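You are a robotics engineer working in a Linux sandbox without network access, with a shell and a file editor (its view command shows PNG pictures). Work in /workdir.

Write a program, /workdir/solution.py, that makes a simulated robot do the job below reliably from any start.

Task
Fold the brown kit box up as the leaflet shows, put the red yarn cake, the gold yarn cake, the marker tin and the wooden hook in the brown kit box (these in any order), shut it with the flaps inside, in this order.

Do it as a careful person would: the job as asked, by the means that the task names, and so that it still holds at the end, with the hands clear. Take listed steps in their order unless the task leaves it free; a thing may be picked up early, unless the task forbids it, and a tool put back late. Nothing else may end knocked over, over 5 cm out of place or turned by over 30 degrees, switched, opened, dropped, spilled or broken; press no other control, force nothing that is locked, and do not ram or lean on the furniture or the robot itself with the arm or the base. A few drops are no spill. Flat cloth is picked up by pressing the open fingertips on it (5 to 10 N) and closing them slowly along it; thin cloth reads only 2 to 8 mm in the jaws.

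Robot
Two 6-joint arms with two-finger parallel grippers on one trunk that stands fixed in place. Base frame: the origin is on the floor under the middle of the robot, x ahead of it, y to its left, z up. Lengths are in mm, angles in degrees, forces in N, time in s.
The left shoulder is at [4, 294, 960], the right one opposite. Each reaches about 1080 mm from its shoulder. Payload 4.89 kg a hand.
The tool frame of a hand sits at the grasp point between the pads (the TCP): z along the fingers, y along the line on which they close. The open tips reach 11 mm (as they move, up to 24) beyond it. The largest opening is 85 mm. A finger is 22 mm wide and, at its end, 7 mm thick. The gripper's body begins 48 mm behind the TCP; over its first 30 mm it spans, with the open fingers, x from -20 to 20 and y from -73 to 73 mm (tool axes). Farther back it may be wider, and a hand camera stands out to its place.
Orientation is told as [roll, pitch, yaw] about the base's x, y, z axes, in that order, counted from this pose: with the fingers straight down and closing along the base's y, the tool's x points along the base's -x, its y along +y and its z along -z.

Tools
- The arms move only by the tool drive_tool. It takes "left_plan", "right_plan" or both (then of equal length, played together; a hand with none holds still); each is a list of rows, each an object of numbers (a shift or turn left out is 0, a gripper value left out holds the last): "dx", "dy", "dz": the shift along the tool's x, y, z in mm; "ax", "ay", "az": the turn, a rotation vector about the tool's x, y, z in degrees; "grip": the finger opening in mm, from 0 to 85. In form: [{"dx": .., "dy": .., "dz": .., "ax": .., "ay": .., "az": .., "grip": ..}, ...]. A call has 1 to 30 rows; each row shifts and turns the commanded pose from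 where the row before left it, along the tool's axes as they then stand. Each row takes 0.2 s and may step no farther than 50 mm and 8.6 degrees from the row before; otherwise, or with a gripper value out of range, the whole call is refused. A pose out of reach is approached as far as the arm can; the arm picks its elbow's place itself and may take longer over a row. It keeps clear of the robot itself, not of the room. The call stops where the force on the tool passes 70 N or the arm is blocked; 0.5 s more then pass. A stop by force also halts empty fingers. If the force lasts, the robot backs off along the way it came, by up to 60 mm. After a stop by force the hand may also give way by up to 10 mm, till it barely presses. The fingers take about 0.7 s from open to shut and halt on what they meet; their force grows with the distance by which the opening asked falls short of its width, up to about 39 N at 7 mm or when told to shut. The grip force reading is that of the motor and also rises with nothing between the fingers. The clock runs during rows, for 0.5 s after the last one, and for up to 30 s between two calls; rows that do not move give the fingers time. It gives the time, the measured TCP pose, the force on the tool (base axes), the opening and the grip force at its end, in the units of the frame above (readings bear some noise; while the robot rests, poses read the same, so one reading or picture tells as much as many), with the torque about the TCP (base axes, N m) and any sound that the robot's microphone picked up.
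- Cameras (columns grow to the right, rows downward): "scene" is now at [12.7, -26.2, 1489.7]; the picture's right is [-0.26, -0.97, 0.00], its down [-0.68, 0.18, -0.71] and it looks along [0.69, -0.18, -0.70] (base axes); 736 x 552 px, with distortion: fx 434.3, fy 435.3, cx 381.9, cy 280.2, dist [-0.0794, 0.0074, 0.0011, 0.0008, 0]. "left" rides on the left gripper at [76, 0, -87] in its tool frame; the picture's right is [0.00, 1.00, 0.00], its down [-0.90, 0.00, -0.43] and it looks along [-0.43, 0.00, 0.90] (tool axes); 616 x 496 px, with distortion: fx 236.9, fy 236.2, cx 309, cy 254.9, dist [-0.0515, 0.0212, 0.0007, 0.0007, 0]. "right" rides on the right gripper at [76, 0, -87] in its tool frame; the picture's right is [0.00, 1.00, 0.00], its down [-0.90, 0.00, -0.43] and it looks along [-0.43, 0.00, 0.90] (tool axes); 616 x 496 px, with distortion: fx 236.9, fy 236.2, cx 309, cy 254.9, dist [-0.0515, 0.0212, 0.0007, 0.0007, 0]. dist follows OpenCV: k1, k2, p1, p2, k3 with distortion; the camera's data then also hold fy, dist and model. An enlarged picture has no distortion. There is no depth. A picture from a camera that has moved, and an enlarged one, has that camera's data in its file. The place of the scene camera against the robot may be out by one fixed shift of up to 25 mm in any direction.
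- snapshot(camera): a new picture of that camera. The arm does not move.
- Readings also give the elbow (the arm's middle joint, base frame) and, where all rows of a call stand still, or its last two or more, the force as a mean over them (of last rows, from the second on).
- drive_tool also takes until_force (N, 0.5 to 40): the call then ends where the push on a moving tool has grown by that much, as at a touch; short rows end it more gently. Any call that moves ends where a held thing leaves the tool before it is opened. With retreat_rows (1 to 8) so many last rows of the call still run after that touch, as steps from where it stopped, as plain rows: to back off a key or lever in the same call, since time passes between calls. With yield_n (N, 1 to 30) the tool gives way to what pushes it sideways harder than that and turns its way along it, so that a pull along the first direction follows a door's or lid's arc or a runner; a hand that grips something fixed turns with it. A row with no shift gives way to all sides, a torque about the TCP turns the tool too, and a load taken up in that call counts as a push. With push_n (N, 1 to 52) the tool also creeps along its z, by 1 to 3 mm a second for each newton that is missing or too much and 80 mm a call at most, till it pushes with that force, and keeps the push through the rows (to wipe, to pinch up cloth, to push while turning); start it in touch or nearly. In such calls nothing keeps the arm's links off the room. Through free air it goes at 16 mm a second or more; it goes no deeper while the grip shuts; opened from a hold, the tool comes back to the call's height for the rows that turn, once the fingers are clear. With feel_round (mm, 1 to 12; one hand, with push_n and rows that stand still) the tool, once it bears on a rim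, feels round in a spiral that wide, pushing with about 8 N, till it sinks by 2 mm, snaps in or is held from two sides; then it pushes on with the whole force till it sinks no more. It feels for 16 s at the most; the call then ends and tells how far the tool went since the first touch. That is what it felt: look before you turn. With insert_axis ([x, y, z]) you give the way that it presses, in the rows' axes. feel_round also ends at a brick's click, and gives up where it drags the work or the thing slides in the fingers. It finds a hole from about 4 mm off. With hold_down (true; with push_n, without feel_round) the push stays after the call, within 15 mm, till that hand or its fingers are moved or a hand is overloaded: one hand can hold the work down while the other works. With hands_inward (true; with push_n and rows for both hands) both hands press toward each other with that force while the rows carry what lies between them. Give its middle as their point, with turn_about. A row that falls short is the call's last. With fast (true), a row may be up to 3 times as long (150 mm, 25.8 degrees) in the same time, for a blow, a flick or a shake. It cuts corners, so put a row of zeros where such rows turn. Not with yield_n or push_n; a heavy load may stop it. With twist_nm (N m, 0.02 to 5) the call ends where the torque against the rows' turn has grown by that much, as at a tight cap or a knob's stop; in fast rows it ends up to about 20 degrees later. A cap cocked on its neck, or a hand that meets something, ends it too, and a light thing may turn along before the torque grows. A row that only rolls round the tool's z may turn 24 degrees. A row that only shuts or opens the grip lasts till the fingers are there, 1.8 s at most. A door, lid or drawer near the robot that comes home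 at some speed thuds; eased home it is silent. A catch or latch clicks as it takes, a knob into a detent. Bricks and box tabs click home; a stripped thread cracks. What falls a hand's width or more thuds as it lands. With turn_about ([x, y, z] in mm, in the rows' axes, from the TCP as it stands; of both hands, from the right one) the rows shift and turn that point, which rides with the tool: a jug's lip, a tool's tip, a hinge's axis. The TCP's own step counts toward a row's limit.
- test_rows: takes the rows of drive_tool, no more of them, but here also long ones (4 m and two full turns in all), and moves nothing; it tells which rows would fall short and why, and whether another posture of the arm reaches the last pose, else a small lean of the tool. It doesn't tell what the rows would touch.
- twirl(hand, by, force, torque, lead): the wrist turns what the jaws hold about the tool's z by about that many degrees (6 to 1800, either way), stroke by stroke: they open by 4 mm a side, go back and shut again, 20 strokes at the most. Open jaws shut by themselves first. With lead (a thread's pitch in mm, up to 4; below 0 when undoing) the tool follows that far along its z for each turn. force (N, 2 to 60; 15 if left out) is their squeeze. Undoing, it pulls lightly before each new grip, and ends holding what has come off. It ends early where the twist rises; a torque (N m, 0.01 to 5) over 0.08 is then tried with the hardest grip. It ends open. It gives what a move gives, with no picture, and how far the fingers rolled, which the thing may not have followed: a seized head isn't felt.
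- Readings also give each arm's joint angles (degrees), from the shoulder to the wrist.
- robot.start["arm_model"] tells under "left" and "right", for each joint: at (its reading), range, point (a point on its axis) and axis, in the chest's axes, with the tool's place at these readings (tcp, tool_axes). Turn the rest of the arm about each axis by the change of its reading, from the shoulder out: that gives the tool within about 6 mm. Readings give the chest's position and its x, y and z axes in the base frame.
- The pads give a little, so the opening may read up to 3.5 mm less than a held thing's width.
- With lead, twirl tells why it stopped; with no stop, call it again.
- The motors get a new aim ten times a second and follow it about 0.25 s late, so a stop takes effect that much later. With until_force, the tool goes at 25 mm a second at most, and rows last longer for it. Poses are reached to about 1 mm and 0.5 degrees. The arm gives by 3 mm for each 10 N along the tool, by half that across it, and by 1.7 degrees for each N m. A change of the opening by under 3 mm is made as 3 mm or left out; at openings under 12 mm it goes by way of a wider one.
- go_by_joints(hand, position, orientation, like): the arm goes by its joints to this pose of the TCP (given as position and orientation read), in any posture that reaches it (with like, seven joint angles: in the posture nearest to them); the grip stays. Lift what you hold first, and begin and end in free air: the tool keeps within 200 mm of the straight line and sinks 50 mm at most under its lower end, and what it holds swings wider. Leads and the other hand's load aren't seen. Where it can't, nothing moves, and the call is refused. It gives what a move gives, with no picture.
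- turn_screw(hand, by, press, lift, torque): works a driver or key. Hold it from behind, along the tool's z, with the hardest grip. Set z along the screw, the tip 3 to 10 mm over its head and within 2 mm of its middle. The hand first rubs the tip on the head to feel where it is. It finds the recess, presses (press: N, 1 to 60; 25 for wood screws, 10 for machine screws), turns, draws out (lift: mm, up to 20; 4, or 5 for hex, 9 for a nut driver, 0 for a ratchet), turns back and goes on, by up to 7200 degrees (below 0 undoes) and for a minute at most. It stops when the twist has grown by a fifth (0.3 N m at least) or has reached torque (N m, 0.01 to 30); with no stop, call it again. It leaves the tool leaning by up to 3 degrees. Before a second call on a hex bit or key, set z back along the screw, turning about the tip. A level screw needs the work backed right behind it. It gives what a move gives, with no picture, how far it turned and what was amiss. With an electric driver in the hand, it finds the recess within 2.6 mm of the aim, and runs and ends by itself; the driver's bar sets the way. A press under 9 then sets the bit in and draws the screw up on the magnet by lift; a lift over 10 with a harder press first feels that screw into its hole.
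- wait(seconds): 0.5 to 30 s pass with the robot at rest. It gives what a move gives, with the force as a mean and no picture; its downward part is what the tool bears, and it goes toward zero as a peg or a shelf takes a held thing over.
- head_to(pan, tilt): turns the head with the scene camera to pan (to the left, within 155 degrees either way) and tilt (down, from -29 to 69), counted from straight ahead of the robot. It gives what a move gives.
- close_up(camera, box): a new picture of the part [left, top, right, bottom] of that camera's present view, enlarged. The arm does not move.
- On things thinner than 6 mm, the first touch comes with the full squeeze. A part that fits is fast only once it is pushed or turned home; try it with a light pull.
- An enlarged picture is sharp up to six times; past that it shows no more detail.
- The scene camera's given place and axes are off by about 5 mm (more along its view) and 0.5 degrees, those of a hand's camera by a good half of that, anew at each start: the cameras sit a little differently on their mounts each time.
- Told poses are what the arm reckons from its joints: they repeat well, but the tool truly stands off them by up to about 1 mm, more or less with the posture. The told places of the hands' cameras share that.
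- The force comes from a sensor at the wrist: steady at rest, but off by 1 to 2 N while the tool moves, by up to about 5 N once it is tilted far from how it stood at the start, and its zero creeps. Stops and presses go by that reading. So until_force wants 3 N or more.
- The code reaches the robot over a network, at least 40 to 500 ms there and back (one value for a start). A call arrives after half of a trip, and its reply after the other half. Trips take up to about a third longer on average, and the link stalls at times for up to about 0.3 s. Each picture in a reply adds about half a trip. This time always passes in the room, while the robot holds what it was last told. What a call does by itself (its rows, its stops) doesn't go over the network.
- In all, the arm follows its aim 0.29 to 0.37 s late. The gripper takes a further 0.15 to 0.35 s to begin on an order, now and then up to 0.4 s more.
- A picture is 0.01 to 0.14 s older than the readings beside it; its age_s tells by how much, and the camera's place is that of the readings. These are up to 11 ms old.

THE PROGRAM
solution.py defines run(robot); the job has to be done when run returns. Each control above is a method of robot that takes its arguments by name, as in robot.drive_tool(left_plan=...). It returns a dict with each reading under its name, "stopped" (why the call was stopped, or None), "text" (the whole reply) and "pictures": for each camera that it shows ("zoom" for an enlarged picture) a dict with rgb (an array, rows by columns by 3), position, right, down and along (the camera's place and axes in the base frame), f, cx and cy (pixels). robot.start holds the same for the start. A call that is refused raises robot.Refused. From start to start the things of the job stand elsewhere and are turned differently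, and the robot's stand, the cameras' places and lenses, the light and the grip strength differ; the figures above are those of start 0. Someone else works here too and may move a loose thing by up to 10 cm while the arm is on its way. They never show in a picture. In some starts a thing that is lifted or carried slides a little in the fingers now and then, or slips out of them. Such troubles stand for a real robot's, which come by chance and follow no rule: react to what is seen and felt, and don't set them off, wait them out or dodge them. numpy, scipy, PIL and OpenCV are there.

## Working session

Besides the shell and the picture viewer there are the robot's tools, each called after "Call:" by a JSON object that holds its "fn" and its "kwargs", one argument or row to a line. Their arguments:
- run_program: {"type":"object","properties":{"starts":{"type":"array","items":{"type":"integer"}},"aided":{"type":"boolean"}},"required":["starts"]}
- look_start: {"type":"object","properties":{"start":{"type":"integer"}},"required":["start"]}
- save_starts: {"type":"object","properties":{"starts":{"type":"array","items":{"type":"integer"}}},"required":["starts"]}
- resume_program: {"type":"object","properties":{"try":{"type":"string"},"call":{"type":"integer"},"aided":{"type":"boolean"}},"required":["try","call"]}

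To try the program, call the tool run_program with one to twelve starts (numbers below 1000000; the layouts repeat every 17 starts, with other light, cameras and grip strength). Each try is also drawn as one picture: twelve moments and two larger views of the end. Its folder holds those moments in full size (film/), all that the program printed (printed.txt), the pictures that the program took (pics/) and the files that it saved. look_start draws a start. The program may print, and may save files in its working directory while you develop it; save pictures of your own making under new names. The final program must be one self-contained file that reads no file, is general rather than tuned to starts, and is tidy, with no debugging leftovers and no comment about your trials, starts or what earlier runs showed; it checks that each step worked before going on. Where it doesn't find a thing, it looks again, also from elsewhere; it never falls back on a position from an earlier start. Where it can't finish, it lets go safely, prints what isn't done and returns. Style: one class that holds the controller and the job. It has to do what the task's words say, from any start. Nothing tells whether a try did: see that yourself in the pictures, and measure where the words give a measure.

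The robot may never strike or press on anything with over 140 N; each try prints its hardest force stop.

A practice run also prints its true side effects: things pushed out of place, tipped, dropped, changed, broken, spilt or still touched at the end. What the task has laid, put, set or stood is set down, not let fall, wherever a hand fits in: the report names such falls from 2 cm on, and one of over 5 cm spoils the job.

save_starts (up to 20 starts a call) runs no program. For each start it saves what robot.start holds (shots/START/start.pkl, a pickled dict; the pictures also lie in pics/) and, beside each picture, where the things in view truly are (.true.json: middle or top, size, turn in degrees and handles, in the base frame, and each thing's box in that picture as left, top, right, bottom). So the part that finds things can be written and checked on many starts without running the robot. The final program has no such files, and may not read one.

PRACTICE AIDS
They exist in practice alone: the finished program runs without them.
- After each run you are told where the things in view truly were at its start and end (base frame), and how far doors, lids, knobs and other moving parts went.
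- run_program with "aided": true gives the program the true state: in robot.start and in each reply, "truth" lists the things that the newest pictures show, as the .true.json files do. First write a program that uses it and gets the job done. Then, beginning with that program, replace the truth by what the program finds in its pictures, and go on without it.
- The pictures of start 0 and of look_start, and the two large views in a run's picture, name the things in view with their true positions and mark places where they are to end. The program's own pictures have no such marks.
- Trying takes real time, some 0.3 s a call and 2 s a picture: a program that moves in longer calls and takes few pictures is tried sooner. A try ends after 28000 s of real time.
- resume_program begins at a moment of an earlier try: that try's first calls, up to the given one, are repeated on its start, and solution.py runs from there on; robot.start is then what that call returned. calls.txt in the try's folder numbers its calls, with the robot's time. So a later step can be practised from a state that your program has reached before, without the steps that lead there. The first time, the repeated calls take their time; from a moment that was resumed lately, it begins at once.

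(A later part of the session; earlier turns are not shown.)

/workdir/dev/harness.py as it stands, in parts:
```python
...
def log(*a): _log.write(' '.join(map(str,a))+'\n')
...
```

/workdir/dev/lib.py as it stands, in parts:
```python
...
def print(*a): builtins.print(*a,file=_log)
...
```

```bash
cd /workdir && python3 - <<'EOF'
import glob,re
for d in sorted(glob.glob('runs/079_*')):
    s=open(d+'/log.txt').read()
    pts=re.findall(r'(cake|tin|hook)\[\s*(-?[\d.]+)\s+(-?[\d.]+)\s+(-?[\d.]+)\s*\]y(-?\d+)',s)
    last={}
    for n,u,v,z,y in pts:
        k=n+('-' if n=='cake' and float(u)<-25 else '+' if n=='cake' else '')
        if abs(float(v))<75 and abs(float(u))<95: last[k]=(int(float(u)),int(float(v)),int(float(z)))+((int(y),) if n=='hook' else ())
    print(d[-3:],last)
EOF
grep -n -A14 "slipped out" runs/079_start110/log.txt | cut -c1-150 | head -20; grep -B6 "slipped out" runs/079_start110/log.txt | cut -c1-150
```

```text
106 {'hook': (0, 46, 12, 179), 'cake+': (57, -6, 19), 'cake-': (-58, -10, 19), 'tin': (-2, -7, 12)}
107 {'hook': (-1, 46, 11, -1), 'cake+': (56, -6, 19), 'cake-': (-55, -8, 19), 'tin': (-1, -6, 13)}
108 {'hook': (2, 48, 11, 178), 'cake+': (56, -7, 19), 'cake-': (-56, -9, 19), 'tin': (-2, -6, 12)}
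109 {'hook': (1, 48, 11, -2), 'cake+': (57, -6, 19), 'cake-': (-55, -5, 19), 'tin': (0, -6, 12)}
110 {'hook': (2, 45, 11, -1), 'cake+': (57, -6, 19), 'cake-': (-52, -9, 19), 'tin': (2, -9, 12)}
111 {'hook': (2, 46, 11, -180), 'cake+': (56, -5, 19), 'cake-': (-54, -8, 19), 'tin': (0, -6, 13)}
112 {'hook': (0, 47, 11, -1), 'cake+': (56, -10, 19), 'cake-': (-56, -6, 19), 'tin': (-2, -6, 12)}
113 {'hook': (2, 41, 11, -180), 'cake+': (57, -12, 19), 'cake-': (-55, -13, 19), 'tin': (-1, -14, 12)}
114 {'hook': (-3, 47, 11, 0), 'cake+': (57, -12, 19), 'cake-': (-56, -6, 19), 'tin': (-2, -5, 13)}
115 {'hook': (1, 46, 11, 2), 'cake+': (56, -11, 19), 'cake-': (-55, -11, 19), 'tin': (-1, -6, 13)}
116 {'hook': (-2, 43, 11, -180), 'cake+': (56, -9, 19), 'cake-': (-57, -12, 19), 'tin': (-1, -8, 12)}
464:SETBACK the marker tin slipped out of the fingers
465-403 withdraw<back_off R[ 122.2 -409.2   76.7] F[ 0.3 -0.5 -0.9] g35
466-404 rest<withdraw R[-383.3 -622.9  234.3] F[ 0.9 -0.2 -0.8]
467-405 picture<close_up close_up
468-  FIT 0.87 place[717.6  61.3  -0.5] moved[-0.1 -0.  -0. ] err[-1.4  0.3 -0.5]
469-406 look_into_box<find_item R[ -2.8  -9.6 123.2] F[ 0.5 -0.5 -0.4] g85
470-407 look_down<look_into_box wait L[ 0.  -0.2 -0.4] R[ 0.6 -0.6 -0.7]
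471-408 picture<look_down snapshot
472-  SPOT right marker tin 
473-409 rest<table_views R[-382.6 -624.7  236.4] F[ 0.7  0.1 -0.9]
474-410 picture<close_up close_up
475-  SPOT scene marker tin [ 867.7 -394.8] box[ 154.3 -454.7] h-21 err[-1.3 -2.8]
476-411 hover<find_item R[ 154.4 -455.4  131.9] F[ 0.5 -0.2 -0.1] g85
477-412 look_down<hover wait L[ 0.2  0.  -0.3] R[ 0.3 -0.4 -0.7]
478-413 picture<look_down snapshot
  SPOT right marker tin [ 886.7 -424.1] box[ 173.1 -484.1] h2 err[0.7 0.9]
398 pick<pack R[ 173.9 -484.5    8.6] F[ 0.5 -0.4 -0.1] g64
399 grip<clasp R[ 174.  -484.6    4.3] F[ 0.7 -0.3 -0.3] g42
400 carry<put R[ 173.9 -484.5   48.2] F[ 0.4  0.  -1.2] g42 tin[ 172. -485.   53.]y-83
401 carry<put R[ 122.5 -409.    46.3] F[ 0.6 -0.5 -0.6] g32 STOP stopped in row 4 (right hand): the held thing left the tool; the comma tin[ 155. -452
402 carry<put wait L[ 0.1  0.1 -0.8] R[ 0.4 -0.4 -0.6]
SETBACK the marker tin slipped out of the fingers
```

```bash
cd /workdir && python3 - <<'EOF'
from PIL import Image
import glob
p=sorted(glob.glob('/workdir/runs/079_start113/pics/*_right.png'))
print(p[-3:])
im=Image.open('/workdir/runs/079_start113/pics/006_scene.png') if glob.glob('/workdir/runs/079_start113/pics/006_scene.png') else None
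z=sorted(glob.glob('/workdir/runs/079_start113/pics/*_zoom.png'))
o=Image.new('RGB',(1352,552)); o.paste(Image.open(p[-1]),(0,0)); o.paste(Image.open(z[-1]),(616,0)); o.save('/tmp/v.png')
EOF
```

```text
['/workdir/runs/079_start113/pics/420_right.png', '/workdir/runs/079_start113/pics/424_right.png', '/workdir/runs/079_start113/pics/440_right.png']
```

View /tmp/v.png

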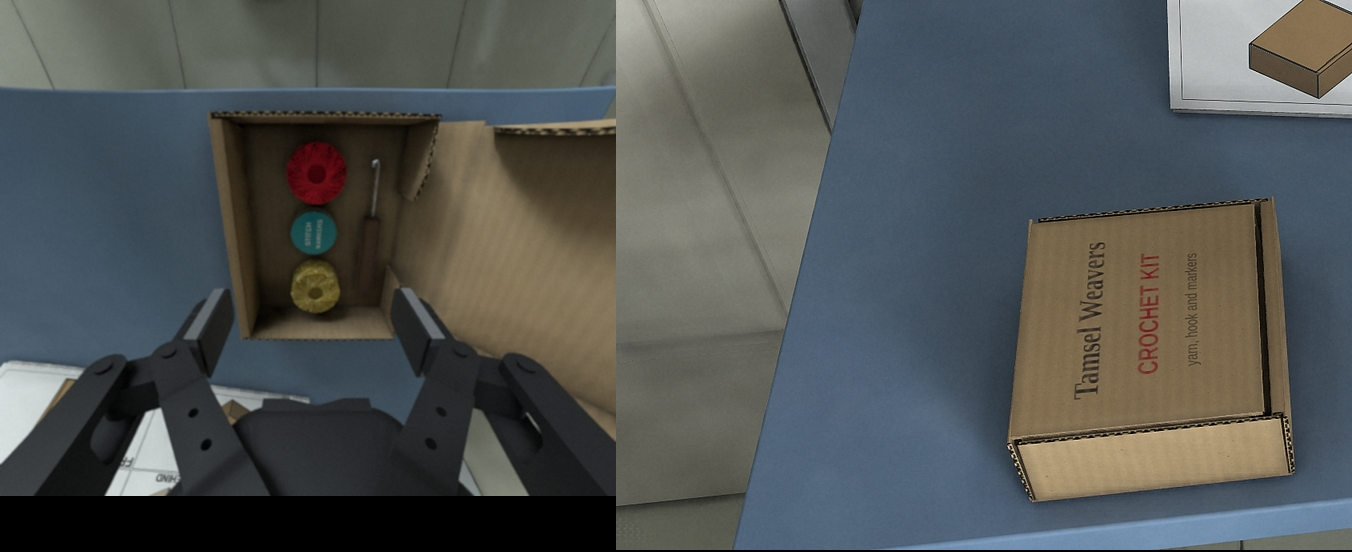

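```bash
cd /workdir && ./mk final && cp solution.py final_v2.py && awk 'length > 120' solution.py; grep -n "open(\|truth\|log(\|pickle" solution.py | grep -v np.log; tail -12 solution.py
```

```text
27:# tint: log(red/green) and log(blue/green), less the table's. length: of the part that is gripped.
    def run(self):
        steps = self.steps()
        for done, step in enumerate(steps.values()):
            reason = self.attempt(step)
            if reason:
                print(f'Stopped, as {reason}. Not done: {"; ".join(list(steps)[done:])}.')
                return
        print('The box is folded, packed and shut.')


def run(robot):
    KitPacker(robot).run()
```

Call:
{"fn": "run_program", "kwargs": {
  "starts": [130,131,132,133,134,135,136,137,138,139,140,141],
  "aided": false
}}

```text
start 130: the program ran to its end; ended at 888 s after 447 calls; force stops 0; side effects: none; picture: runs/080_start130/film.png
truly, at the start (base frame, mm): brown kit box middle [776.0, 46.0, 741.0], turned 7.0 degrees; yarn cake middle [719.0, -202.0, 756.0], turned -92.0 degrees; brown kit box inside top [776.0, 48.0, 743.0], turned 7.0 degrees; yarn cake middle [793.0, -227.0, 756.0], turned -127.0 degrees; marker tin middle [876.0, -491.0, 749.0], turned 177.0 degrees; wooden hook middle [711.0, -445.0, 748.0], turned 95.0 degrees; brown kit box left back ear middle [643.0, 133.0, 741.0], turned to 0.0 degrees (shut 90.0, open 0.0); brown kit box left lid wing middle [641.0, 234.0, 741.0], turned to 0.0 degrees (shut 90.0, open 0.0); brown kit box left side middle [655.0, 32.0, 741.0], turned to 0.0 degrees (shut 90.0, open 0.0); brown kit box back wall middle [764.0, 148.0, 741.0], turned to -0.0 degrees (shut 90.0, open 0.0); brown kit box lid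 middle [752.0, 244.0, 741.0], turned to 0.0 degrees (shut 90.0, open 0.0); brown kit box left front ear middle [668.0, -70.0, 741.0], turned to -0.0 degrees (shut 90.0, open 0.0); brown kit box lid flap middle [741.0, 336.0, 741.0], turned to 0.0 degrees (shut 90.0, open 0.0); crown band middle [736.0, -695.0, 774.0], turned -90.0 degrees; brown kit box front wall middle [789.0, -55.0, 741.0], turned to -0.0 degrees (shut 90.0, open 0.0); brown kit box right lid wing middle [862.0, 261.0, 741.0], turned to 0.0 degrees (shut 90.0, open 0.0)
truly, at the end (base frame, mm): brown kit box middle [723.0, 108.0, 741.0], turned -1.0 degrees; brown kit box inside top [723.0, 109.0, 743.0], turned -1.0 degrees
truly, parts that move: brown kit box left back ear turns from 90 (shut) to 0 (open) degrees: 0 at the start, -10.6 to 164.1 on the way, 90.4 at the end; brown kit box left lid wing turns from 90 (shut) to 0 (open) degrees: 0 at the start, 0 to 170.2 on the way, 97.5 at the end; brown kit box left side turns from 90 (shut) to 0 (open) degrees: 0 at the start, -0.1 to 139.7 on the way, 89.3 at the end; brown kit box back wall turns from 90 (shut) to 0 (open) degrees: -0 at the start, -1.3 to 90.5 on the way, 87.6 at the end; brown kit box lid turns from 90 (shut) to 0 (open) degrees: 0 at the start, -0.2 to 92.6 on the way, 92.6 at the end; brown kit box left front ear turns from 90 (shut) to 0 (open) degrees: -0 at the start, -10.6 to 162.4 on the way, 89.6 at the end; brown kit box lid flap turns from 90 (shut) to 0 (open) degrees: 0 at the start, 0 to 111.8 on the way, 87.1 at the end; brown kit box front wall turns from 90 (shut) to 0 (open) degrees: -0 at the start, -0.1 to 92.6 on the way, 89.4 at the end
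The box is folded, packed and shut.

start 131: the program ran to its end; ended at 957 s after 430 calls; force stops 0; side effects: none; picture: runs/080_start131/film.png
truly, at the start (base frame, mm): brown kit box middle [756.0, 13.0, 741.0], turned -10.0 degrees; yarn cake middle [779.0, -251.0, 756.0], turned 60.0 degrees; brown kit box inside top [756.0, 14.0, 743.0], turned -10.0 degrees; yarn cake middle [670.0, -338.0, 756.0], turned 162.0 degrees; marker tin middle [662.0, -424.0, 749.0], turned 80.0 degrees; wooden hook middle [894.0, -479.0, 748.0], turned -16.0 degrees; crown band middle [736.0, -695.0, 774.0], turned -90.0 degrees; brown kit box left side middle [635.0, 34.0, 741.0], turned to 0.0 degrees (shut 90.0, open 0.0); brown kit box left back ear middle [653.0, 134.0, 741.0], turned to 0.0 degrees (shut 90.0, open 0.0); brown kit box left front ear middle [618.0, -67.0, 741.0], turned to -0.0 degrees (shut 90.0, open 0.0); brown kit box left lid wing middle [680.0, 231.0, 741.0], turned to 0.0 degrees (shut 90.0, open 0.0); brown kit box back wall middle [773.0, 113.0, 741.0], turned to -0.0 degrees (shut 90.0, open 0.0); tall spike middle [887.0, -653.0, 780.0], turned -180.0 degrees; brown kit box front wall middle [738.0, -88.0, 741.0], turned to -0.0 degrees (shut 90.0, open 0.0); brown kit box lid middle [790.0, 209.0, 741.0], turned to 0.0 degrees (shut 90.0, open 0.0); tall spike middle [887.0, -705.0, 780.0], turned -180.0 degrees
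truly, at the end (base frame, mm): brown kit box middle [721.0, 104.0, 741.0], turned -1.0 degrees; brown kit box inside top [721.0, 105.0, 743.0], turned -1.0 degrees
truly, parts that move: brown kit box left side turns from 90 (shut) to 0 (open) degrees: 0 at the start, 0 to 140.1 on the way, 89.4 at the end; brown kit box left back ear turns from 90 (shut) to 0 (open) degrees: 0 at the start, -11.5 to 162.3 on the way, 89.4 at the end; brown kit box left front ear turns from 90 (shut) to 0 (open) degrees: -0 at the start, -11.5 to 162.8 on the way, 89.6 at the end; brown kit box left lid wing turns from 90 (shut) to 0 (open) degrees: 0 at the start, 0 to 169.9 on the way, 97.9 at the end; brown kit box back wall turns from 90 (shut) to 0 (open) degrees: -0 at the start, -1.1 to 90.5 on the way, 87.6 at the end; brown kit box front wall turns from 90 (shut) to 0 (open) degrees: -0 at the start, -0.1 to 92.3 on the way, 89.4 at the end; brown kit box lid turns from 90 (shut) to 0 (open) degrees: 0 at the start, -0.2 to 93.3 on the way, 93.3 at the end; brown kit box right lid wing turns from 90 (shut) to 0 (open) degrees: 0 at the start, 0 to 171.2 on the way, 98.6 at the end
The box is folded, packed and shut.

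start 132: the program ran to its end; ended at 839 s after 442 calls; force stops 0; side effects: none; picture: runs/080_start132/film.png
truly, at the start (base frame, mm): brown kit box middle [708.0, -168.0, 741.0], turned 33.0 degrees; yarn cake middle [792.0, -590.0, 756.0], turned -5.0 degrees; brown kit box inside top [707.0, -167.0, 743.0], turned 33.0 degrees; yarn cake middle [784.0, -448.0, 756.0], turned -37.0 degrees; marker tin middle [618.0, -437.0, 749.0], turned -84.0 degrees; wooden hook middle [845.0, -463.0, 748.0], turned 87.0 degrees; brown kit box left lid wing middle [504.0, -58.0, 741.0], turned to 0.0 degrees (shut 90.0, open 0.0); brown kit box lid middle [600.0, -1.0, 741.0], turned to -0.0 degrees (shut 90.0, open 0.0); brown kit box left back ear middle [550.0, -149.0, 741.0], turned to 0.0 degrees (shut 90.0, open 0.0); brown kit box back wall middle [652.0, -82.0, 741.0], turned to -0.0 degrees (shut 90.0, open 0.0); brown kit box lid flap middle [550.0, 77.0, 741.0], turned to 0.0 degrees (shut 90.0, open 0.0); brown kit box right lid wing middle [692.0, 62.0, 741.0], turned to 0.0 degrees (shut 90.0, open 0.0); brown kit box left side middle [605.0, -234.0, 741.0], turned to 0.0 degrees (shut 90.0, open 0.0); brown kit box right back ear middle [755.0, -17.0, 741.0], turned to 0.0 degrees (shut 90.0, open 0.0); brown kit box right side middle [810.0, -102.0, 741.0], turned to -0.0 degrees (shut 90.0, open 0.0); brown kit box left front ear middle [661.0, -320.0, 741.0], turned to -0.0 degrees (shut 90.0, open 0.0)
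truly, at the end (base frame, mm): brown kit box middle [669.0, 3.0, 741.0], turned 0.0 degrees; brown kit box inside top [669.0, 5.0, 743.0], turned 0.0 degrees
truly, parts that move: brown kit box left lid wing turns from 90 (shut) to 0 (open) degrees: 0 at the start, 0 to 171.2 on the way, 97.9 at the end; brown kit box lid turns from 90 (shut) to 0 (open) degrees: -0 at the start, -0.2 to 92.5 on the way, 92.5 at the end; brown kit box left back ear turns from 90 (shut) to 0 (open) degrees: 0 at the start, -13.1 to 164.9 on the way, 89.4 at the end; brown kit box back wall turns from 90 (shut) to 0 (open) degrees: -0 at the start, -1 to 90.5 on the way, 87.6 at the end; brown kit box lid flap turns from 90 (shut) to 0 (open) degrees: 0 at the start, 0 to 109.9 on the way, 87.1 at the end; brown kit box right lid wing turns from 90 (shut) to 0 (open) degrees: 0 at the start, 0 to 171.8 on the way, 98.1 at the end; brown kit box left side turns from 90 (shut) to 0 (open) degrees: 0 at the start, -0.1 to 140.9 on the way, 89.3 at the end; brown kit box right back ear turns from 90 (shut) to 0 (open) degrees: 0 at the start, -6.5 to 160.3 on the way, 89.4 at the end
The box is folded, packed and shut.

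start 133: the program ran to its end; ended at 853 s after 450 calls; force stops 0; side effects: none; picture: runs/080_start133/film.png
truly, at the start (base frame, mm): brown kit box middle [717.0, -133.0, 741.0], turned 0.0 degrees; yarn cake middle [915.0, -256.0, 756.0], turned -2.0 degrees; brown kit box inside top [717.0, -131.0, 743.0], turned 0.0 degrees; yarn cake middle [791.0, -392.0, 756.0], turned -81.0 degrees; marker tin middle [694.0, -400.0, 749.0], turned 138.0 degrees; wooden hook middle [654.0, -506.0, 748.0], turned -166.0 degrees; brown kit box left lid wing middle [605.0, 69.0, 741.0], turned to 0.0 degrees (shut 90.0, open 0.0); brown kit box lid middle [716.0, 67.0, 741.0], turned to 0.0 degrees (shut 90.0, open 0.0); brown kit box lid flap middle [716.0, 159.0, 741.0], turned to 0.0 degrees (shut 90.0, open 0.0); brown kit box left back ear middle [595.0, -32.0, 741.0], turned to 0.0 degrees (shut 90.0, open 0.0); brown kit box back wall middle [717.0, -30.0, 741.0], turned to -0.0 degrees (shut 90.0, open 0.0); brown kit box right lid wing middle [828.0, 70.0, 741.0], turned to 0.0 degrees (shut 90.0, open 0.0); brown kit box left side middle [595.0, -133.0, 741.0], turned to 0.0 degrees (shut 90.0, open 0.0); brown kit box right back ear middle [839.0, -30.0, 741.0], turned to 0.0 degrees (shut 90.0, open 0.0); brown kit box right side middle [839.0, -132.0, 741.0], turned to 0.0 degrees (shut 90.0, open 0.0); crown band middle [686.0, -695.0, 774.0], turned -90.0 degrees
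truly, at the end (base frame, mm): brown kit box middle [669.0, 98.0, 741.0], turned -1.0 degrees; brown kit box inside top [669.0, 99.0, 743.0], turned -1.0 degrees; brown kit box left back ear middle [602.0, 172.0, 767.0], turned to 89.4 degrees (shut 90.0, open 0.0); crown band middle [686.0, -695.0, 774.0], turned -90.0 degrees
truly, parts that move: brown kit box left lid wing turns from 90 (shut) to 0 (open) degrees: 0 at the start, 0 to 172 on the way, 98.3 at the end; brown kit box lid turns from 90 (shut) to 0 (open) degrees: 0 at the start, -0.2 to 92.7 on the way, 92.7 at the end; brown kit box lid flap turns from 90 (shut) to 0 (open) degrees: 0 at the start, 0 to 110.5 on the way, 87 at the end; brown kit box left back ear turns from 90 (shut) to 0 (open) degrees: 0 at the start, -11 to 163.4 on the way, 89.4 at the end; brown kit box back wall turns from 90 (shut) to 0 (open) degrees: -0 at the start, -0.5 to 90.5 on the way, 87.6 at the end; brown kit box right lid wing turns from 90 (shut) to 0 (open) degrees: 0 at the start, 0 to 171.8 on the way, 98.2 at the end; brown kit box left side turns from 90 (shut) to 0 (open) degrees: 0 at the start, 0 to 139.9 on the way, 89.3 at the end; brown kit box right back ear turns from 90 (shut) to 0 (open) degrees: 0 at the start, -9.8 to 161.3 on the way, 89.4 at the end
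The box is folded, packed and shut.

start 134: the program ran to its end; ended at 908 s after 429 calls; force stops 0; side effects: none; picture: runs/080_start134/film.png
truly, at the start (base frame, mm): brown kit box middle [705.0, -35.0, 741.0], turned -17.0 degrees; yarn cake middle [649.0, -360.0, 756.0], turned -12.0 degrees; brown kit box inside top [705.0, -33.0, 743.0], turned -17.0 degrees; yarn cake middle [752.0, -289.0, 756.0], turned -77.0 degrees; marker tin middle [1004.0, -301.0, 749.0], turned 157.0 degrees; wooden hook middle [722.0, -495.0, 748.0], turned -149.0 degrees; brown kit box left back ear middle [618.0, 99.0, 741.0], turned to 0.0 degrees (shut 90.0, open 0.0); brown kit box left side middle [588.0, 2.0, 741.0], turned to 0.0 degrees (shut 90.0, open 0.0); brown kit box left lid wing middle [659.0, 192.0, 741.0], turned to 0.0 degrees (shut 90.0, open 0.0); brown kit box back wall middle [735.0, 63.0, 741.0], turned to -0.0 degrees (shut 90.0, open 0.0); brown kit box lid middle [764.0, 156.0, 741.0], turned to 0.0 degrees (shut 90.0, open 0.0); brown kit box left front ear middle [557.0, -96.0, 741.0], turned to -0.0 degrees (shut 90.0, open 0.0); crown band middle [686.0, -695.0, 774.0], turned -90.0 degrees; brown kit box front wall middle [674.0, -132.0, 741.0], turned to -0.0 degrees (shut 90.0, open 0.0); brown kit box lid flap middle [792.0, 244.0, 741.0], turned to 0.0 degrees (shut 90.0, open 0.0); brown kit box wall top middle [665.0, -160.0, 741.0], turned to -0.0 degrees (shut 90.0, open 0.0)
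truly, at the end (base frame, mm): brown kit box middle [673.0, 107.0, 741.0], turned -2.0 degrees; brown kit box inside top [673.0, 108.0, 743.0], turned -2.0 degrees; brown kit box left back ear middle [607.0, 182.0, 767.0], turned to 89.5 degrees (shut 90.0, open 0.0); crown band middle [686.0, -695.0, 774.0], turned -90.0 degrees
truly, parts that move: brown kit box left back ear turns from 90 (shut) to 0 (open) degrees: 0 at the start, -13 to 162.9 on the way, 89.5 at the end; brown kit box left side turns from 90 (shut) to 0 (open) degrees: 0 at the start, 0 to 140.9 on the way, 89.7 at the end; brown kit box left lid wing turns from 90 (shut) to 0 (open) degrees: 0 at the start, 0 to 172 on the way, 99.5 at the end; brown kit box back wall turns from 90 (shut) to 0 (open) degrees: -0 at the start, -0.9 to 90.5 on the way, 87.6 at the end; brown kit box lid turns from 90 (shut) to 0 (open) degrees: 0 at the start, -0.2 to 93.1 on the way, 93.1 at the end; brown kit box left front ear turns from 90 (shut) to 0 (open) degrees: -0 at the start, -13.1 to 161.5 on the way, 89.6 at the end; brown kit box front wall turns from 90 (shut) to 0 (open) degrees: -0 at the start, -0.1 to 92.4 on the way, 89.5 at the end; brown kit box lid flap turns from 90 (shut) to 0 (open) degrees: 0 at the start, 0 to 107.8 on the way, 86.6 at the end
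The box is folded, packed and shut.

start 135: the program ran to its end; ended at 825 s after 430 calls; force stops 0; side effects: none; picture: runs/080_start135/film.png
truly, at the start (base frame, mm): brown kit box middle [740.0, -11.0, 741.0], turned 17.0 degrees; yarn cake middle [693.0, -281.0, 756.0], turned -42.0 degrees; brown kit box inside top [739.0, -10.0, 743.0], turned 17.0 degrees; yarn cake middle [715.0, -404.0, 756.0], turned -79.0 degrees; marker tin middle [821.0, -371.0, 749.0], turned 65.0 degrees; wooden hook middle [701.0, -500.0, 748.0], turned -27.0 degrees; brown kit box left back ear middle [594.0, 51.0, 741.0], turned to 0.0 degrees (shut 90.0, open 0.0); brown kit box left side middle [623.0, -46.0, 741.0], turned to 0.0 degrees (shut 90.0, open 0.0); brown kit box left lid wing middle [575.0, 151.0, 741.0], turned to 0.0 degrees (shut 90.0, open 0.0); brown kit box back wall middle [711.0, 87.0, 741.0], turned to -0.0 degrees (shut 90.0, open 0.0); brown kit box lid middle [683.0, 180.0, 741.0], turned to 0.0 degrees (shut 90.0, open 0.0); brown kit box left front ear middle [652.0, -145.0, 741.0], turned to -0.0 degrees (shut 90.0, open 0.0); crown band middle [686.0, -695.0, 774.0], turned -90.0 degrees; brown kit box lid flap middle [656.0, 268.0, 741.0], turned to 0.0 degrees (shut 90.0, open 0.0); brown kit box front wall middle [769.0, -109.0, 741.0], turned to -0.0 degrees (shut 90.0, open 0.0); brown kit box wall top middle [778.0, -137.0, 741.0], turned to -0.0 degrees (shut 90.0, open 0.0)
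truly, at the end (base frame, mm): brown kit box middle [670.0, 101.0, 741.0], turned 0.0 degrees; brown kit box inside top [670.0, 103.0, 743.0], turned 0.0 degrees; brown kit box left back ear middle [601.0, 174.0, 767.0], turned to 89.4 degrees (shut 90.0, open 0.0); crown band middle [686.0, -695.0, 774.0], turned -90.0 degrees
truly, parts that move: brown kit box left back ear turns from 90 (shut) to 0 (open) degrees: 0 at the start, -12.9 to 164.2 on the way, 89.4 at the end; brown kit box left side turns from 90 (shut) to 0 (open) degrees: 0 at the start, -0.1 to 140.8 on the way, 89.4 at the end; brown kit box left lid wing turns from 90 (shut) to 0 (open) degrees: 0 at the start, 0 to 171.5 on the way, 98 at the end; brown kit box back wall turns from 90 (shut) to 0 (open) degrees: -0 at the start, -0.7 to 90.5 on the way, 87.5 at the end; brown kit box lid turns from 90 (shut) to 0 (open) degrees: 0 at the start, -0.2 to 92.1 on the way, 92.1 at the end; brown kit box left front ear turns from 90 (shut) to 0 (open) degrees: -0 at the start, -12.9 to 161.7 on the way, 89.6 at the end; brown kit box lid flap turns from 90 (shut) to 0 (open) degrees: 0 at the start, 0 to 109.6 on the way, 87.5 at the end; brown kit box front wall turns from 90 (shut) to 0 (open) degrees: -0 at the start, -0.1 to 92.6 on the way, 89.4 at the end
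The box is folded, packed and shut.

start 136: the program ran to its end; ended at 931 s after 441 calls; force stops 0; side effects: none; picture: runs/080_start136/film.png
truly, at the start (base frame, mm): brown kit box middle [763.0, 13.0, 741.0], turned -21.0 degrees; yarn cake middle [643.0, -374.0, 756.0], turned 25.0 degrees; brown kit box inside top [764.0, 14.0, 743.0], turned -21.0 degrees; yarn cake middle [705.0, -465.0, 756.0], turned -159.0 degrees; marker tin middle [850.0, -469.0, 749.0], turned -123.0 degrees; wooden hook middle [761.0, -231.0, 748.0], turned 21.0 degrees; brown kit box left side middle [649.0, 57.0, 741.0], turned to 0.0 degrees (shut 90.0, open 0.0); brown kit box left front ear middle [612.0, -38.0, 741.0], turned to -0.0 degrees (shut 90.0, open 0.0); brown kit box left back ear middle [687.0, 152.0, 741.0], turned to 0.0 degrees (shut 90.0, open 0.0); brown kit box front wall middle [726.0, -83.0, 741.0], turned to -0.0 degrees (shut 90.0, open 0.0); brown kit box wall top middle [715.0, -110.0, 741.0], turned to -0.0 degrees (shut 90.0, open 0.0); brown kit box back wall middle [800.0, 108.0, 741.0], turned to -0.0 degrees (shut 90.0, open 0.0); brown kit box inner wall middle [705.0, -136.0, 741.0], turned to -0.0 degrees (shut 90.0, open 0.0); brown kit box left lid wing middle [733.0, 242.0, 741.0], turned to 0.0 degrees (shut 90.0, open 0.0); crown band middle [686.0, -745.0, 774.0], turned -90.0 degrees; brown kit box lid middle [836.0, 198.0, 741.0], turned to 0.0 degrees (shut 90.0, open 0.0)
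truly, at the end (base frame, mm): brown kit box middle [667.0, 58.0, 741.0], turned -2.0 degrees; brown kit box inside top [667.0, 60.0, 743.0], turned -2.0 degrees
truly, parts that move: brown kit box left side turns from 90 (shut) to 0 (open) degrees: 0 at the start, -0.1 to 140.4 on the way, 89.3 at the end; brown kit box left front ear turns from 90 (shut) to 0 (open) degrees: -0 at the start, -12 to 164.3 on the way, 89.6 at the end; brown kit box left back ear turns from 90 (shut) to 0 (open) degrees: 0 at the start, -12 to 162.9 on the way, 90.5 at the end; brown kit box front wall turns from 90 (shut) to 0 (open) degrees: -0 at the start, -0 to 92.6 on the way, 89.4 at the end; brown kit box wall top turns from 90 (shut) to 0 (open) degrees: -0 at the start, -0.1 to 96.9 on the way, 90.5 at the end; brown kit box back wall turns from 90 (shut) to 0 (open) degrees: -0 at the start, -0.6 to 90.5 on the way, 88.2 at the end; brown kit box inner wall turns from 90 (shut) to 0 (open) degrees: -0 at the start, -0 to 109.3 on the way, 88.7 at the end; brown kit box left lid wing turns from 90 (shut) to 0 (open) degrees: 0 at the start, 0 to 171.8 on the way, 99 at the end
The box is folded, packed and shut.

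start 137: the program ran to its end; ended at 1012 s after 443 calls; force stops 0; side effects: none; picture: runs/080_start137/film.png
truly, at the start (base frame, mm): brown kit box middle [781.0, -4.0, 741.0], turned 28.0 degrees; yarn cake middle [667.0, -223.0, 756.0], turned -73.0 degrees; brown kit box inside top [780.0, -2.0, 743.0], turned 28.0 degrees; yarn cake middle [881.0, -308.0, 756.0], turned 94.0 degrees; marker tin middle [761.0, -300.0, 749.0], turned -92.0 degrees; wooden hook middle [714.0, -360.0, 748.0], turned 170.0 degrees; brown kit box left lid wing middle [588.0, 123.0, 741.0], turned to 0.0 degrees (shut 90.0, open 0.0); brown kit box left back ear middle [626.0, 29.0, 741.0], turned to 0.0 degrees (shut 90.0, open 0.0); brown kit box lid middle [688.0, 172.0, 741.0], turned to 0.0 degrees (shut 90.0, open 0.0); brown kit box back wall middle [733.0, 87.0, 741.0], turned to -0.0 degrees (shut 90.0, open 0.0); brown kit box lid flap middle [645.0, 254.0, 741.0], turned to 0.0 degrees (shut 90.0, open 0.0); brown kit box left side middle [673.0, -61.0, 741.0], turned to 0.0 degrees (shut 90.0, open 0.0); crown band middle [686.0, -695.0, 774.0], turned -90.0 degrees; brown kit box right lid wing middle [785.0, 227.0, 741.0], turned to 0.0 degrees (shut 90.0, open 0.0); brown kit box right back ear middle [841.0, 143.0, 741.0], turned to 0.0 degrees (shut 90.0, open 0.0); brown kit box left front ear middle [721.0, -151.0, 741.0], turned to -0.0 degrees (shut 90.0, open 0.0)
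truly, at the end (base frame, mm): brown kit box middle [672.0, 105.0, 741.0], turned 0.0 degrees; brown kit box inside top [672.0, 106.0, 743.0], turned 0.0 degrees; brown kit box left back ear middle [604.0, 178.0, 767.0], turned to 89.5 degrees (shut 90.0, open 0.0); crown band middle [686.0, -695.0, 774.0], turned -90.0 degrees
truly, parts that move: brown kit box left lid wing turns from 90 (shut) to 0 (open) degrees: 0 at the start, 0 to 172 on the way, 99.1 at the end; brown kit box left back ear turns from 90 (shut) to 0 (open) degrees: 0 at the start, -12.2 to 164.8 on the way, 89.5 at the end; brown kit box lid turns from 90 (shut) to 0 (open) degrees: 0 at the start, -0.2 to 92.4 on the way, 92.4 at the end; brown kit box back wall turns from 90 (shut) to 0 (open) degrees: -0 at the start, -1 to 90.6 on the way, 87.6 at the end; brown kit box lid flap turns from 90 (shut) to 0 (open) degrees: 0 at the start, 0 to 111 on the way, 87.2 at the end; brown kit box left side turns from 90 (shut) to 0 (open) degrees: 0 at the start, -0.1 to 140.5 on the way, 89.7 at the end; brown kit box right lid wing turns from 90 (shut) to 0 (open) degrees: 0 at the start, 0 to 172 on the way, 99.3 at the end; brown kit box right back ear turns from 90 (shut) to 0 (open) degrees: 0 at the start, -11.6 to 160.8 on the way, 89.5 at the end
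The box is folded, packed and shut.

start 138: the program ran to its end; ended at 946 s after 429 calls; force stops 0; side effects: none; picture: runs/080_start138/film.png
truly, at the start (base frame, mm): brown kit box middle [779.0, -62.0, 741.0], turned 16.0 degrees; yarn cake middle [998.0, -277.0, 756.0], turned 168.0 degrees; brown kit box inside top [778.0, -61.0, 743.0], turned 16.0 degrees; yarn cake middle [820.0, -305.0, 756.0], turned 38.0 degrees; marker tin middle [687.0, -291.0, 749.0], turned -176.0 degrees; wooden hook middle [708.0, -481.0, 748.0], turned -87.0 degrees; brown kit box left lid wing middle [617.0, 102.0, 741.0], turned to 0.0 degrees (shut 90.0, open 0.0); brown kit box left back ear middle [634.0, 3.0, 741.0], turned to 0.0 degrees (shut 90.0, open 0.0); brown kit box lid middle [725.0, 129.0, 741.0], turned to 0.0 degrees (shut 90.0, open 0.0); brown kit box back wall middle [751.0, 36.0, 741.0], turned to -0.0 degrees (shut 90.0, open 0.0); brown kit box left side middle [661.0, -95.0, 741.0], turned to 0.0 degrees (shut 90.0, open 0.0); brown kit box lid flap middle [700.0, 218.0, 741.0], turned to 0.0 degrees (shut 90.0, open 0.0); brown kit box right lid wing middle [831.0, 163.0, 741.0], turned to 0.0 degrees (shut 90.0, open 0.0); brown kit box right back ear middle [869.0, 68.0, 741.0], turned to 0.0 degrees (shut 90.0, open 0.0); brown kit box left front ear middle [689.0, -194.0, 741.0], turned to -0.0 degrees (shut 90.0, open 0.0); brown kit box right side middle [896.0, -30.0, 741.0], turned to 0.0 degrees (shut 90.0, open 0.0)
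truly, at the end (base frame, mm): brown kit box middle [724.0, 99.0, 741.0], turned 1.0 degrees; brown kit box inside top [724.0, 101.0, 743.0], turned 1.0 degrees
truly, parts that move: brown kit box left lid wing turns from 90 (shut) to 0 (open) degrees: 0 at the start, 0 to 170.7 on the way, 98.4 at the end; brown kit box left back ear turns from 90 (shut) to 0 (open) degrees: 0 at the start, -11.2 to 161.5 on the way, 89.4 at the end; brown kit box lid turns from 90 (shut) to 0 (open) degrees: 0 at the start, -0.2 to 93.1 on the way, 93.1 at the end; brown kit box back wall turns from 90 (shut) to 0 (open) degrees: -0 at the start, -0.3 to 90.5 on the way, 87.6 at the end; brown kit box left side turns from 90 (shut) to 0 (open) degrees: 0 at the start, 0 to 140 on the way, 89.5 at the end; brown kit box lid flap turns from 90 (shut) to 0 (open) degrees: 0 at the start, 0 to 110.9 on the way, 86.6 at the end; brown kit box right lid wing turns from 90 (shut) to 0 (open) degrees: 0 at the start, 0 to 170.5 on the way, 98.4 at the end; brown kit box right back ear turns from 90 (shut) to 0 (open) degrees: 0 at the start, -9.9 to 161.3 on the way, 89.4 at the end
The box is folded, packed and shut.

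start 139: the program ran to its end; ended at 930 s after 430 calls; force stops 0; side effects: none; picture: runs/080_start139/film.png
truly, at the start (base frame, mm): brown kit box middle [831.0, -56.0, 741.0], turned 22.0 degrees; yarn cake middle [694.0, -236.0, 756.0], turned 94.0 degrees; brown kit box inside top [830.0, -54.0, 743.0], turned 22.0 degrees; yarn cake middle [868.0, -400.0, 756.0], turned -169.0 degrees; marker tin middle [892.0, -308.0, 749.0], turned 63.0 degrees; wooden hook middle [786.0, -367.0, 748.0], turned 80.0 degrees; brown kit box left lid wing middle [651.0, 89.0, 741.0], turned to 0.0 degrees (shut 90.0, open 0.0); brown kit box left back ear middle [679.0, -8.0, 741.0], turned to 0.0 degrees (shut 90.0, open 0.0); brown kit box lid middle [755.0, 129.0, 741.0], turned to 0.0 degrees (shut 90.0, open 0.0); brown kit box lid flap middle [720.0, 214.0, 741.0], turned to 0.0 degrees (shut 90.0, open 0.0); brown kit box back wall middle [792.0, 39.0, 741.0], turned to -0.0 degrees (shut 90.0, open 0.0); brown kit box left side middle [718.0, -102.0, 741.0], turned to 0.0 degrees (shut 90.0, open 0.0); brown kit box right lid wing middle [857.0, 174.0, 741.0], turned to 0.0 degrees (shut 90.0, open 0.0); brown kit box left front ear middle [757.0, -197.0, 741.0], turned to -0.0 degrees (shut 90.0, open 0.0); crown band middle [686.0, -695.0, 774.0], turned -90.0 degrees
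truly, at the end (base frame, mm): brown kit box middle [669.0, 103.0, 741.0], turned -1.0 degrees; brown kit box inside top [669.0, 105.0, 743.0], turned -1.0 degrees; brown kit box left back ear middle [602.0, 177.0, 767.0], turned to 90.7 degrees (shut 90.0, open 0.0); crown band middle [686.0, -695.0, 774.0], turned -90.0 degrees
truly, parts that move: brown kit box left lid wing turns from 90 (shut) to 0 (open) degrees: 0 at the start, 0 to 172 on the way, 99.3 at the end; brown kit box left back ear turns from 90 (shut) to 0 (open) degrees: 0 at the start, -13.1 to 164.8 on the way, 90.7 at the end; brown kit box lid turns from 90 (shut) to 0 (open) degrees: 0 at the start, -0.2 to 92 on the way, 92 at the end; brown kit box lid flap turns from 90 (shut) to 0 (open) degrees: 0 at the start, 0 to 113.2 on the way, 87.7 at the end; brown kit box back wall turns from 90 (shut) to 0 (open) degrees: -0 at the start, -0.4 to 90.6 on the way, 87.6 at the end; brown kit box left side turns from 90 (shut) to 0 (open) degrees: 0 at the start, -0.1 to 140.9 on the way, 89.7 at the end; brown kit box right lid wing turns from 90 (shut) to 0 (open) degrees: 0 at the start, 0 to 170 on the way, 98 at the end; brown kit box left front ear turns from 90 (shut) to 0 (open) degrees: -0 at the start, -13.1 to 162.7 on the way, 89.6 at the end
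The box is folded, packed and shut.

start 140: the program ran to its end; ended at 809 s after 428 calls; force stops 0; side effects: none; picture: runs/080_start140/film.png
truly, at the start (base frame, mm): brown kit box middle [758.0, -175.0, 741.0], turned 21.0 degrees; yarn cake middle [715.0, -472.0, 756.0], turned 114.0 degrees; brown kit box inside top [757.0, -174.0, 743.0], turned 21.0 degrees; yarn cake middle [656.0, -395.0, 756.0], turned 104.0 degrees; marker tin middle [617.0, -505.0, 749.0], turned 123.0 degrees; wooden hook middle [807.0, -528.0, 748.0], turned -95.0 degrees; brown kit box left lid wing middle [582.0, -25.0, 741.0], turned to 0.0 degrees (shut 90.0, open 0.0); brown kit box left back ear middle [608.0, -123.0, 741.0], turned to 0.0 degrees (shut 90.0, open 0.0); brown kit box lid middle [688.0, 11.0, 741.0], turned to 0.0 degrees (shut 90.0, open 0.0); brown kit box lid flap middle [655.0, 98.0, 741.0], turned to 0.0 degrees (shut 90.0, open 0.0); brown kit box back wall middle [722.0, -80.0, 741.0], turned to -0.0 degrees (shut 90.0, open 0.0); brown kit box left side middle [644.0, -218.0, 741.0], turned to 0.0 degrees (shut 90.0, open 0.0); brown kit box right lid wing middle [791.0, 54.0, 741.0], turned to 0.0 degrees (shut 90.0, open 0.0); brown kit box right back ear middle [836.0, -37.0, 741.0], turned to 0.0 degrees (shut 90.0, open 0.0); brown kit box left front ear middle [680.0, -314.0, 741.0], turned to -0.0 degrees (shut 90.0, open 0.0); crown band middle [686.0, -795.0, 774.0], turned -90.0 degrees
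truly, at the end (base frame, mm): brown kit box middle [676.0, -1.0, 741.0], turned -1.0 degrees; brown kit box inside top [676.0, 1.0, 743.0], turned -1.0 degrees
truly, parts that move: brown kit box left lid wing turns from 90 (shut) to 0 (open) degrees: 0 at the start, 0 to 169.4 on the way, 96.8 at the end; brown kit box left back ear turns from 90 (shut) to 0 (open) degrees: 0 at the start, -12.3 to 162.6 on the way, 89.4 at the end; brown kit box lid turns from 90 (shut) to 0 (open) degrees: 0 at the start, -0.2 to 91.8 on the way, 91.8 at the end; brown kit box lid flap turns from 90 (shut) to 0 (open) degrees: 0 at the start, 0 to 109.5 on the way, 87.8 at the end; brown kit box back wall turns from 90 (shut) to 0 (open) degrees: -0 at the start, -1 to 90.5 on the way, 87.5 at the end; brown kit box left side turns from 90 (shut) to 0 (open) degrees: 0 at the start, -0.1 to 140.5 on the way, 89.3 at the end; brown kit box right lid wing turns from 90 (shut) to 0 (open) degrees: 0 at the start, 0 to 170.4 on the way, 97.5 at the end; brown kit box right back ear turns from 90 (shut) to 0 (open) degrees: 0 at the start, -10.2 to 160.9 on the way, 89.4 at the end
The box is folded, packed and shut.

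start 141: the program ran to its end; ended at 853 s after 443 calls; force stops 0; side effects: none; picture: runs/080_start141/film.png
truly, at the start (base frame, mm): brown kit box middle [712.0, -63.0, 741.0], turned -29.0 degrees; yarn cake middle [938.0, -336.0, 756.0], turned 137.0 degrees; brown kit box inside top [713.0, -61.0, 743.0], turned -29.0 degrees; yarn cake middle [637.0, -393.0, 756.0], turned 40.0 degrees; marker tin middle [921.0, -228.0, 749.0], turned -149.0 degrees; wooden hook middle [754.0, -342.0, 748.0], turned -19.0 degrees; brown kit box left back ear middle [655.0, 86.0, 741.0], turned to 0.0 degrees (shut 90.0, open 0.0); brown kit box left side middle [606.0, -3.0, 741.0], turned to 0.0 degrees (shut 90.0, open 0.0); brown kit box left lid wing middle [714.0, 168.0, 741.0], turned to 0.0 degrees (shut 90.0, open 0.0); brown kit box back wall middle [762.0, 26.0, 741.0], turned to -0.0 degrees (shut 90.0, open 0.0); brown kit box lid middle [809.0, 111.0, 741.0], turned to 0.0 degrees (shut 90.0, open 0.0); brown kit box left front ear middle [556.0, -93.0, 741.0], turned to -0.0 degrees (shut 90.0, open 0.0); brown kit box front wall middle [662.0, -152.0, 741.0], turned to -0.0 degrees (shut 90.0, open 0.0); brown kit box lid flap middle [855.0, 192.0, 741.0], turned to 0.0 degrees (shut 90.0, open 0.0); brown kit box right back ear middle [868.0, -33.0, 741.0], turned to 0.0 degrees (shut 90.0, open 0.0); brown kit box wall top middle [648.0, -177.0, 741.0], turned to -0.0 degrees (shut 90.0, open 0.0)
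truly, at the end (base frame, mm): brown kit box middle [669.0, 156.0, 741.0], turned -1.0 degrees; brown kit box inside top [669.0, 157.0, 743.0], turned -1.0 degrees; brown kit box left back ear middle [602.0, 230.0, 767.0], turned to 91.1 degrees (shut 90.0, open 0.0); brown kit box left lid wing middle [580.0, 161.0, 772.0], turned to 98.3 degrees (shut 90.0, open 0.0); brown kit box left side middle [573.0, 157.0, 767.0], turned to 89.4 degrees (shut 90.0, open 0.0); brown kit box back wall middle [671.0, 233.0, 767.0], turned to 88.3 degrees (shut 90.0, open 0.0); crown band middle [686.0, -645.0, 774.0], turned -90.0 degrees
truly, parts that move: brown kit box left back ear turns from 90 (shut) to 0 (open) degrees: 0 at the start, -15.7 to 164.3 on the way, 91.1 at the end; brown kit box left side turns from 90 (shut) to 0 (open) degrees: 0 at the start, 0 to 141.9 on the way, 89.4 at the end; brown kit box left lid wing turns from 90 (shut) to 0 (open) degrees: 0 at the start, 0 to 171.6 on the way, 98.3 at the end; brown kit box back wall turns from 90 (shut) to 0 (open) degrees: -0 at the start, -1.2 to 90.5 on the way, 88.3 at the end; brown kit box lid turns from 90 (shut) to 0 (open) degrees: 0 at the start, -0.2 to 92.8 on the way, 92.8 at the end; brown kit box left front ear turns from 90 (shut) to 0 (open) degrees: -0 at the start, -15.8 to 161.8 on the way, 89.6 at the end; brown kit box front wall turns from 90 (shut) to 0 (open) degrees: -0 at the start, -0.1 to 92.4 on the way, 89.4 at the end; brown kit box lid flap turns from 90 (shut) to 0 (open) degrees: 0 at the start, 0 to 111.2 on the way, 87.1 at the end
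The box is folded, packed and shut.
```

```bash
cd /workdir; python3 - <<'EOF'
from PIL import Image, ImageDraw
import glob
ds=sorted(glob.glob('/workdir/runs/080_*'))
o=Image.new('RGB',(4*480,3*260))
for i,d in enumerate(ds):
    r=Image.open(sorted(glob.glob(d+'/pics/*_right.png'))[-1]).crop((180,90,460,370)).resize((240,240))
    z=Image.open(sorted(glob.glob(d+'/pics/*_zoom.png'))[-1]).crop((300,116,736,552)).resize((240,240))
    x,y=480*(i%4),260*(i//4); o.paste(r,(x,y+20)); o.paste(z,(x+240,y+20)); ImageDraw.Draw(o).text((x+4,y+4),d[-3:],fill='white')
o.save('/tmp/v.png')
import difflib
def seq(d): return [l.split()[3][:4] for l in open(d+'/calls.txt')]
def runs(s):
    out=[];n=0
    for x in s:
        if x=='driv': n+=1
        else: out.append(f'{n}{x[0]}'); n=0
    return out
ref=runs(seq(ds[4]))
print(' '.join(f'{i}:{x}' for i,x in enumerate(ref) if x[-1] in 'cs'))
for d in ds:
    r=runs(seq(d)); ops=[(a,ref[a:b],r[c:e]) for t,a,b,c,e in difflib.SequenceMatcher(None,ref,r,autojunk=False).get_opcodes() if t!='equal' and (b-a!=e-c or abs(sum(int(x[:-1]) for x in ref[a:b])-sum(int(x[:-1]) for x in r[c:e]))>2)]
    print(d[-3:],[(a,' '.join(p),' '.join(q)) for a,p,q in ops])
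EOF
```

```text
2:0s 3:0c 4:0c 5:12c 6:0s 7:0c 8:12c 9:0c 10:0c 12:0s 14:0s 16:0s 18:0s 20:0s 22:0s 24:0s 26:0s 27:1c 28:5c 31:1c 34:1c 37:12c 44:1c 45:47c 46:0c 47:6c 50:1c 53:1c 56:2c 57:5c 59:3c 60:0c 62:0s 64:0s 65:5c 67:0s 68:1c 70:0s 72:0s 73:5c 75:0s 76:1c 78:0s 80:0s 81:5c 83:0s 84:1c 86:0s 88:0s 89:5c 91:0s 92:1c 93:5c 96:0c
130 [(6, '0s 0c', ''), (32, '', '13c 5c')]
131 []
132 [(8, '', '12c')]
133 [(89, '', '4w 2c 1w 0s 1c 1w 0s 2w 0s')]
134 []
135 []
136 [(8, '', '12c')]
137 [(8, '', '12c')]
138 []
139 []
140 []
141 [(8, '', '12c')]
```

View /tmp/v.png

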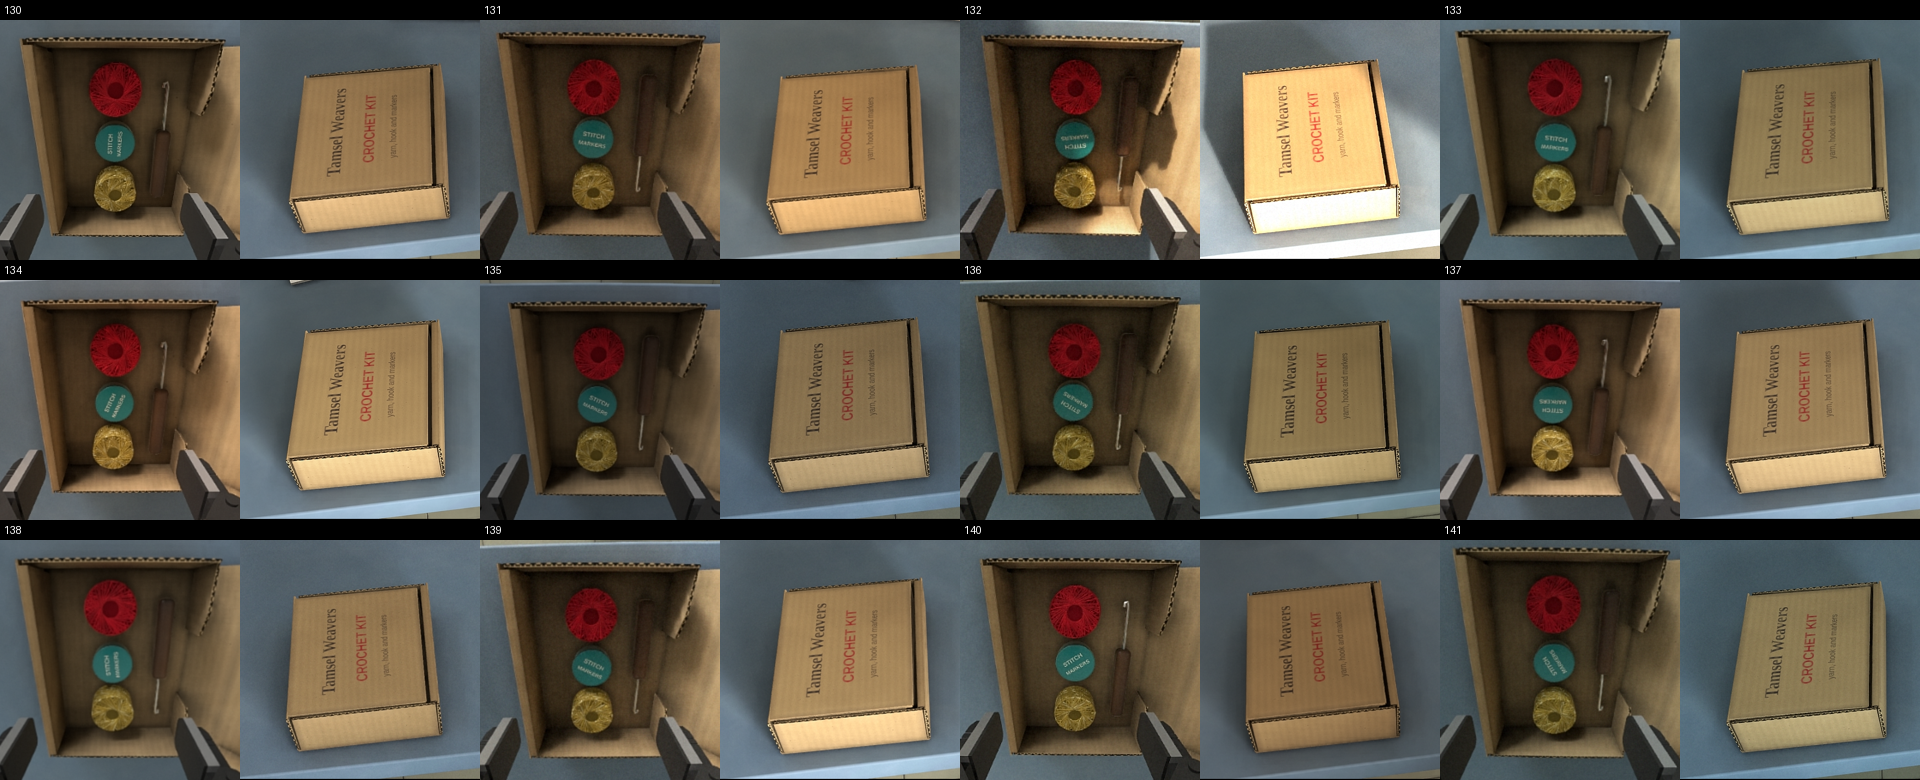

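```bash
cd /workdir && python3 - <<'EOF'
from PIL import Image, ImageDraw
import glob
a=sorted(glob.glob('runs/080_start133/pics/*.png')); b=sorted(glob.glob('runs/080_start130/pics/*_zoom.png'))
print([p.split('/')[-1] for p in a[-16:]]); print([p.split('/')[-1] for p in b[:12]])
sel=a[-14:-6]+b[6:10]
o=Image.new('RGB',(4*400,3*320))
for i,p in enumerate(sel):
    x,y=400*(i%4),320*(i//4); o.paste(Image.open(p).resize((400,300)),(x,y+20)); ImageDraw.Draw(o).text((x+4,y+4),p[9:],fill='white')
o.save('/tmp/v.png')
EOF
cmp solution.py final_v2.py && cmp solution.py runs/080_start141/solution.py && echo same
```

```text
['399_right.png', '405_zoom.png', '415_right.png', '417_zoom.png', '421_right.png', '425_right.png', '433_zoom.png', '436_right.png', '438_zoom.png', '442_right.png', '446_right.png', '452_zoom.png', '462_right.png', '464_zoom.png', '471_zoom.png', '501_zoom.png']
['007_zoom.png', '008_zoom.png', '026_zoom.png', '043_zoom.png', '044_zoom.png', '045_zoom.png', '078_zoom.png', '086_zoom.png', '107_zoom.png', '124_zoom.png', '131_zoom.png', '152_zoom.png']
same
```

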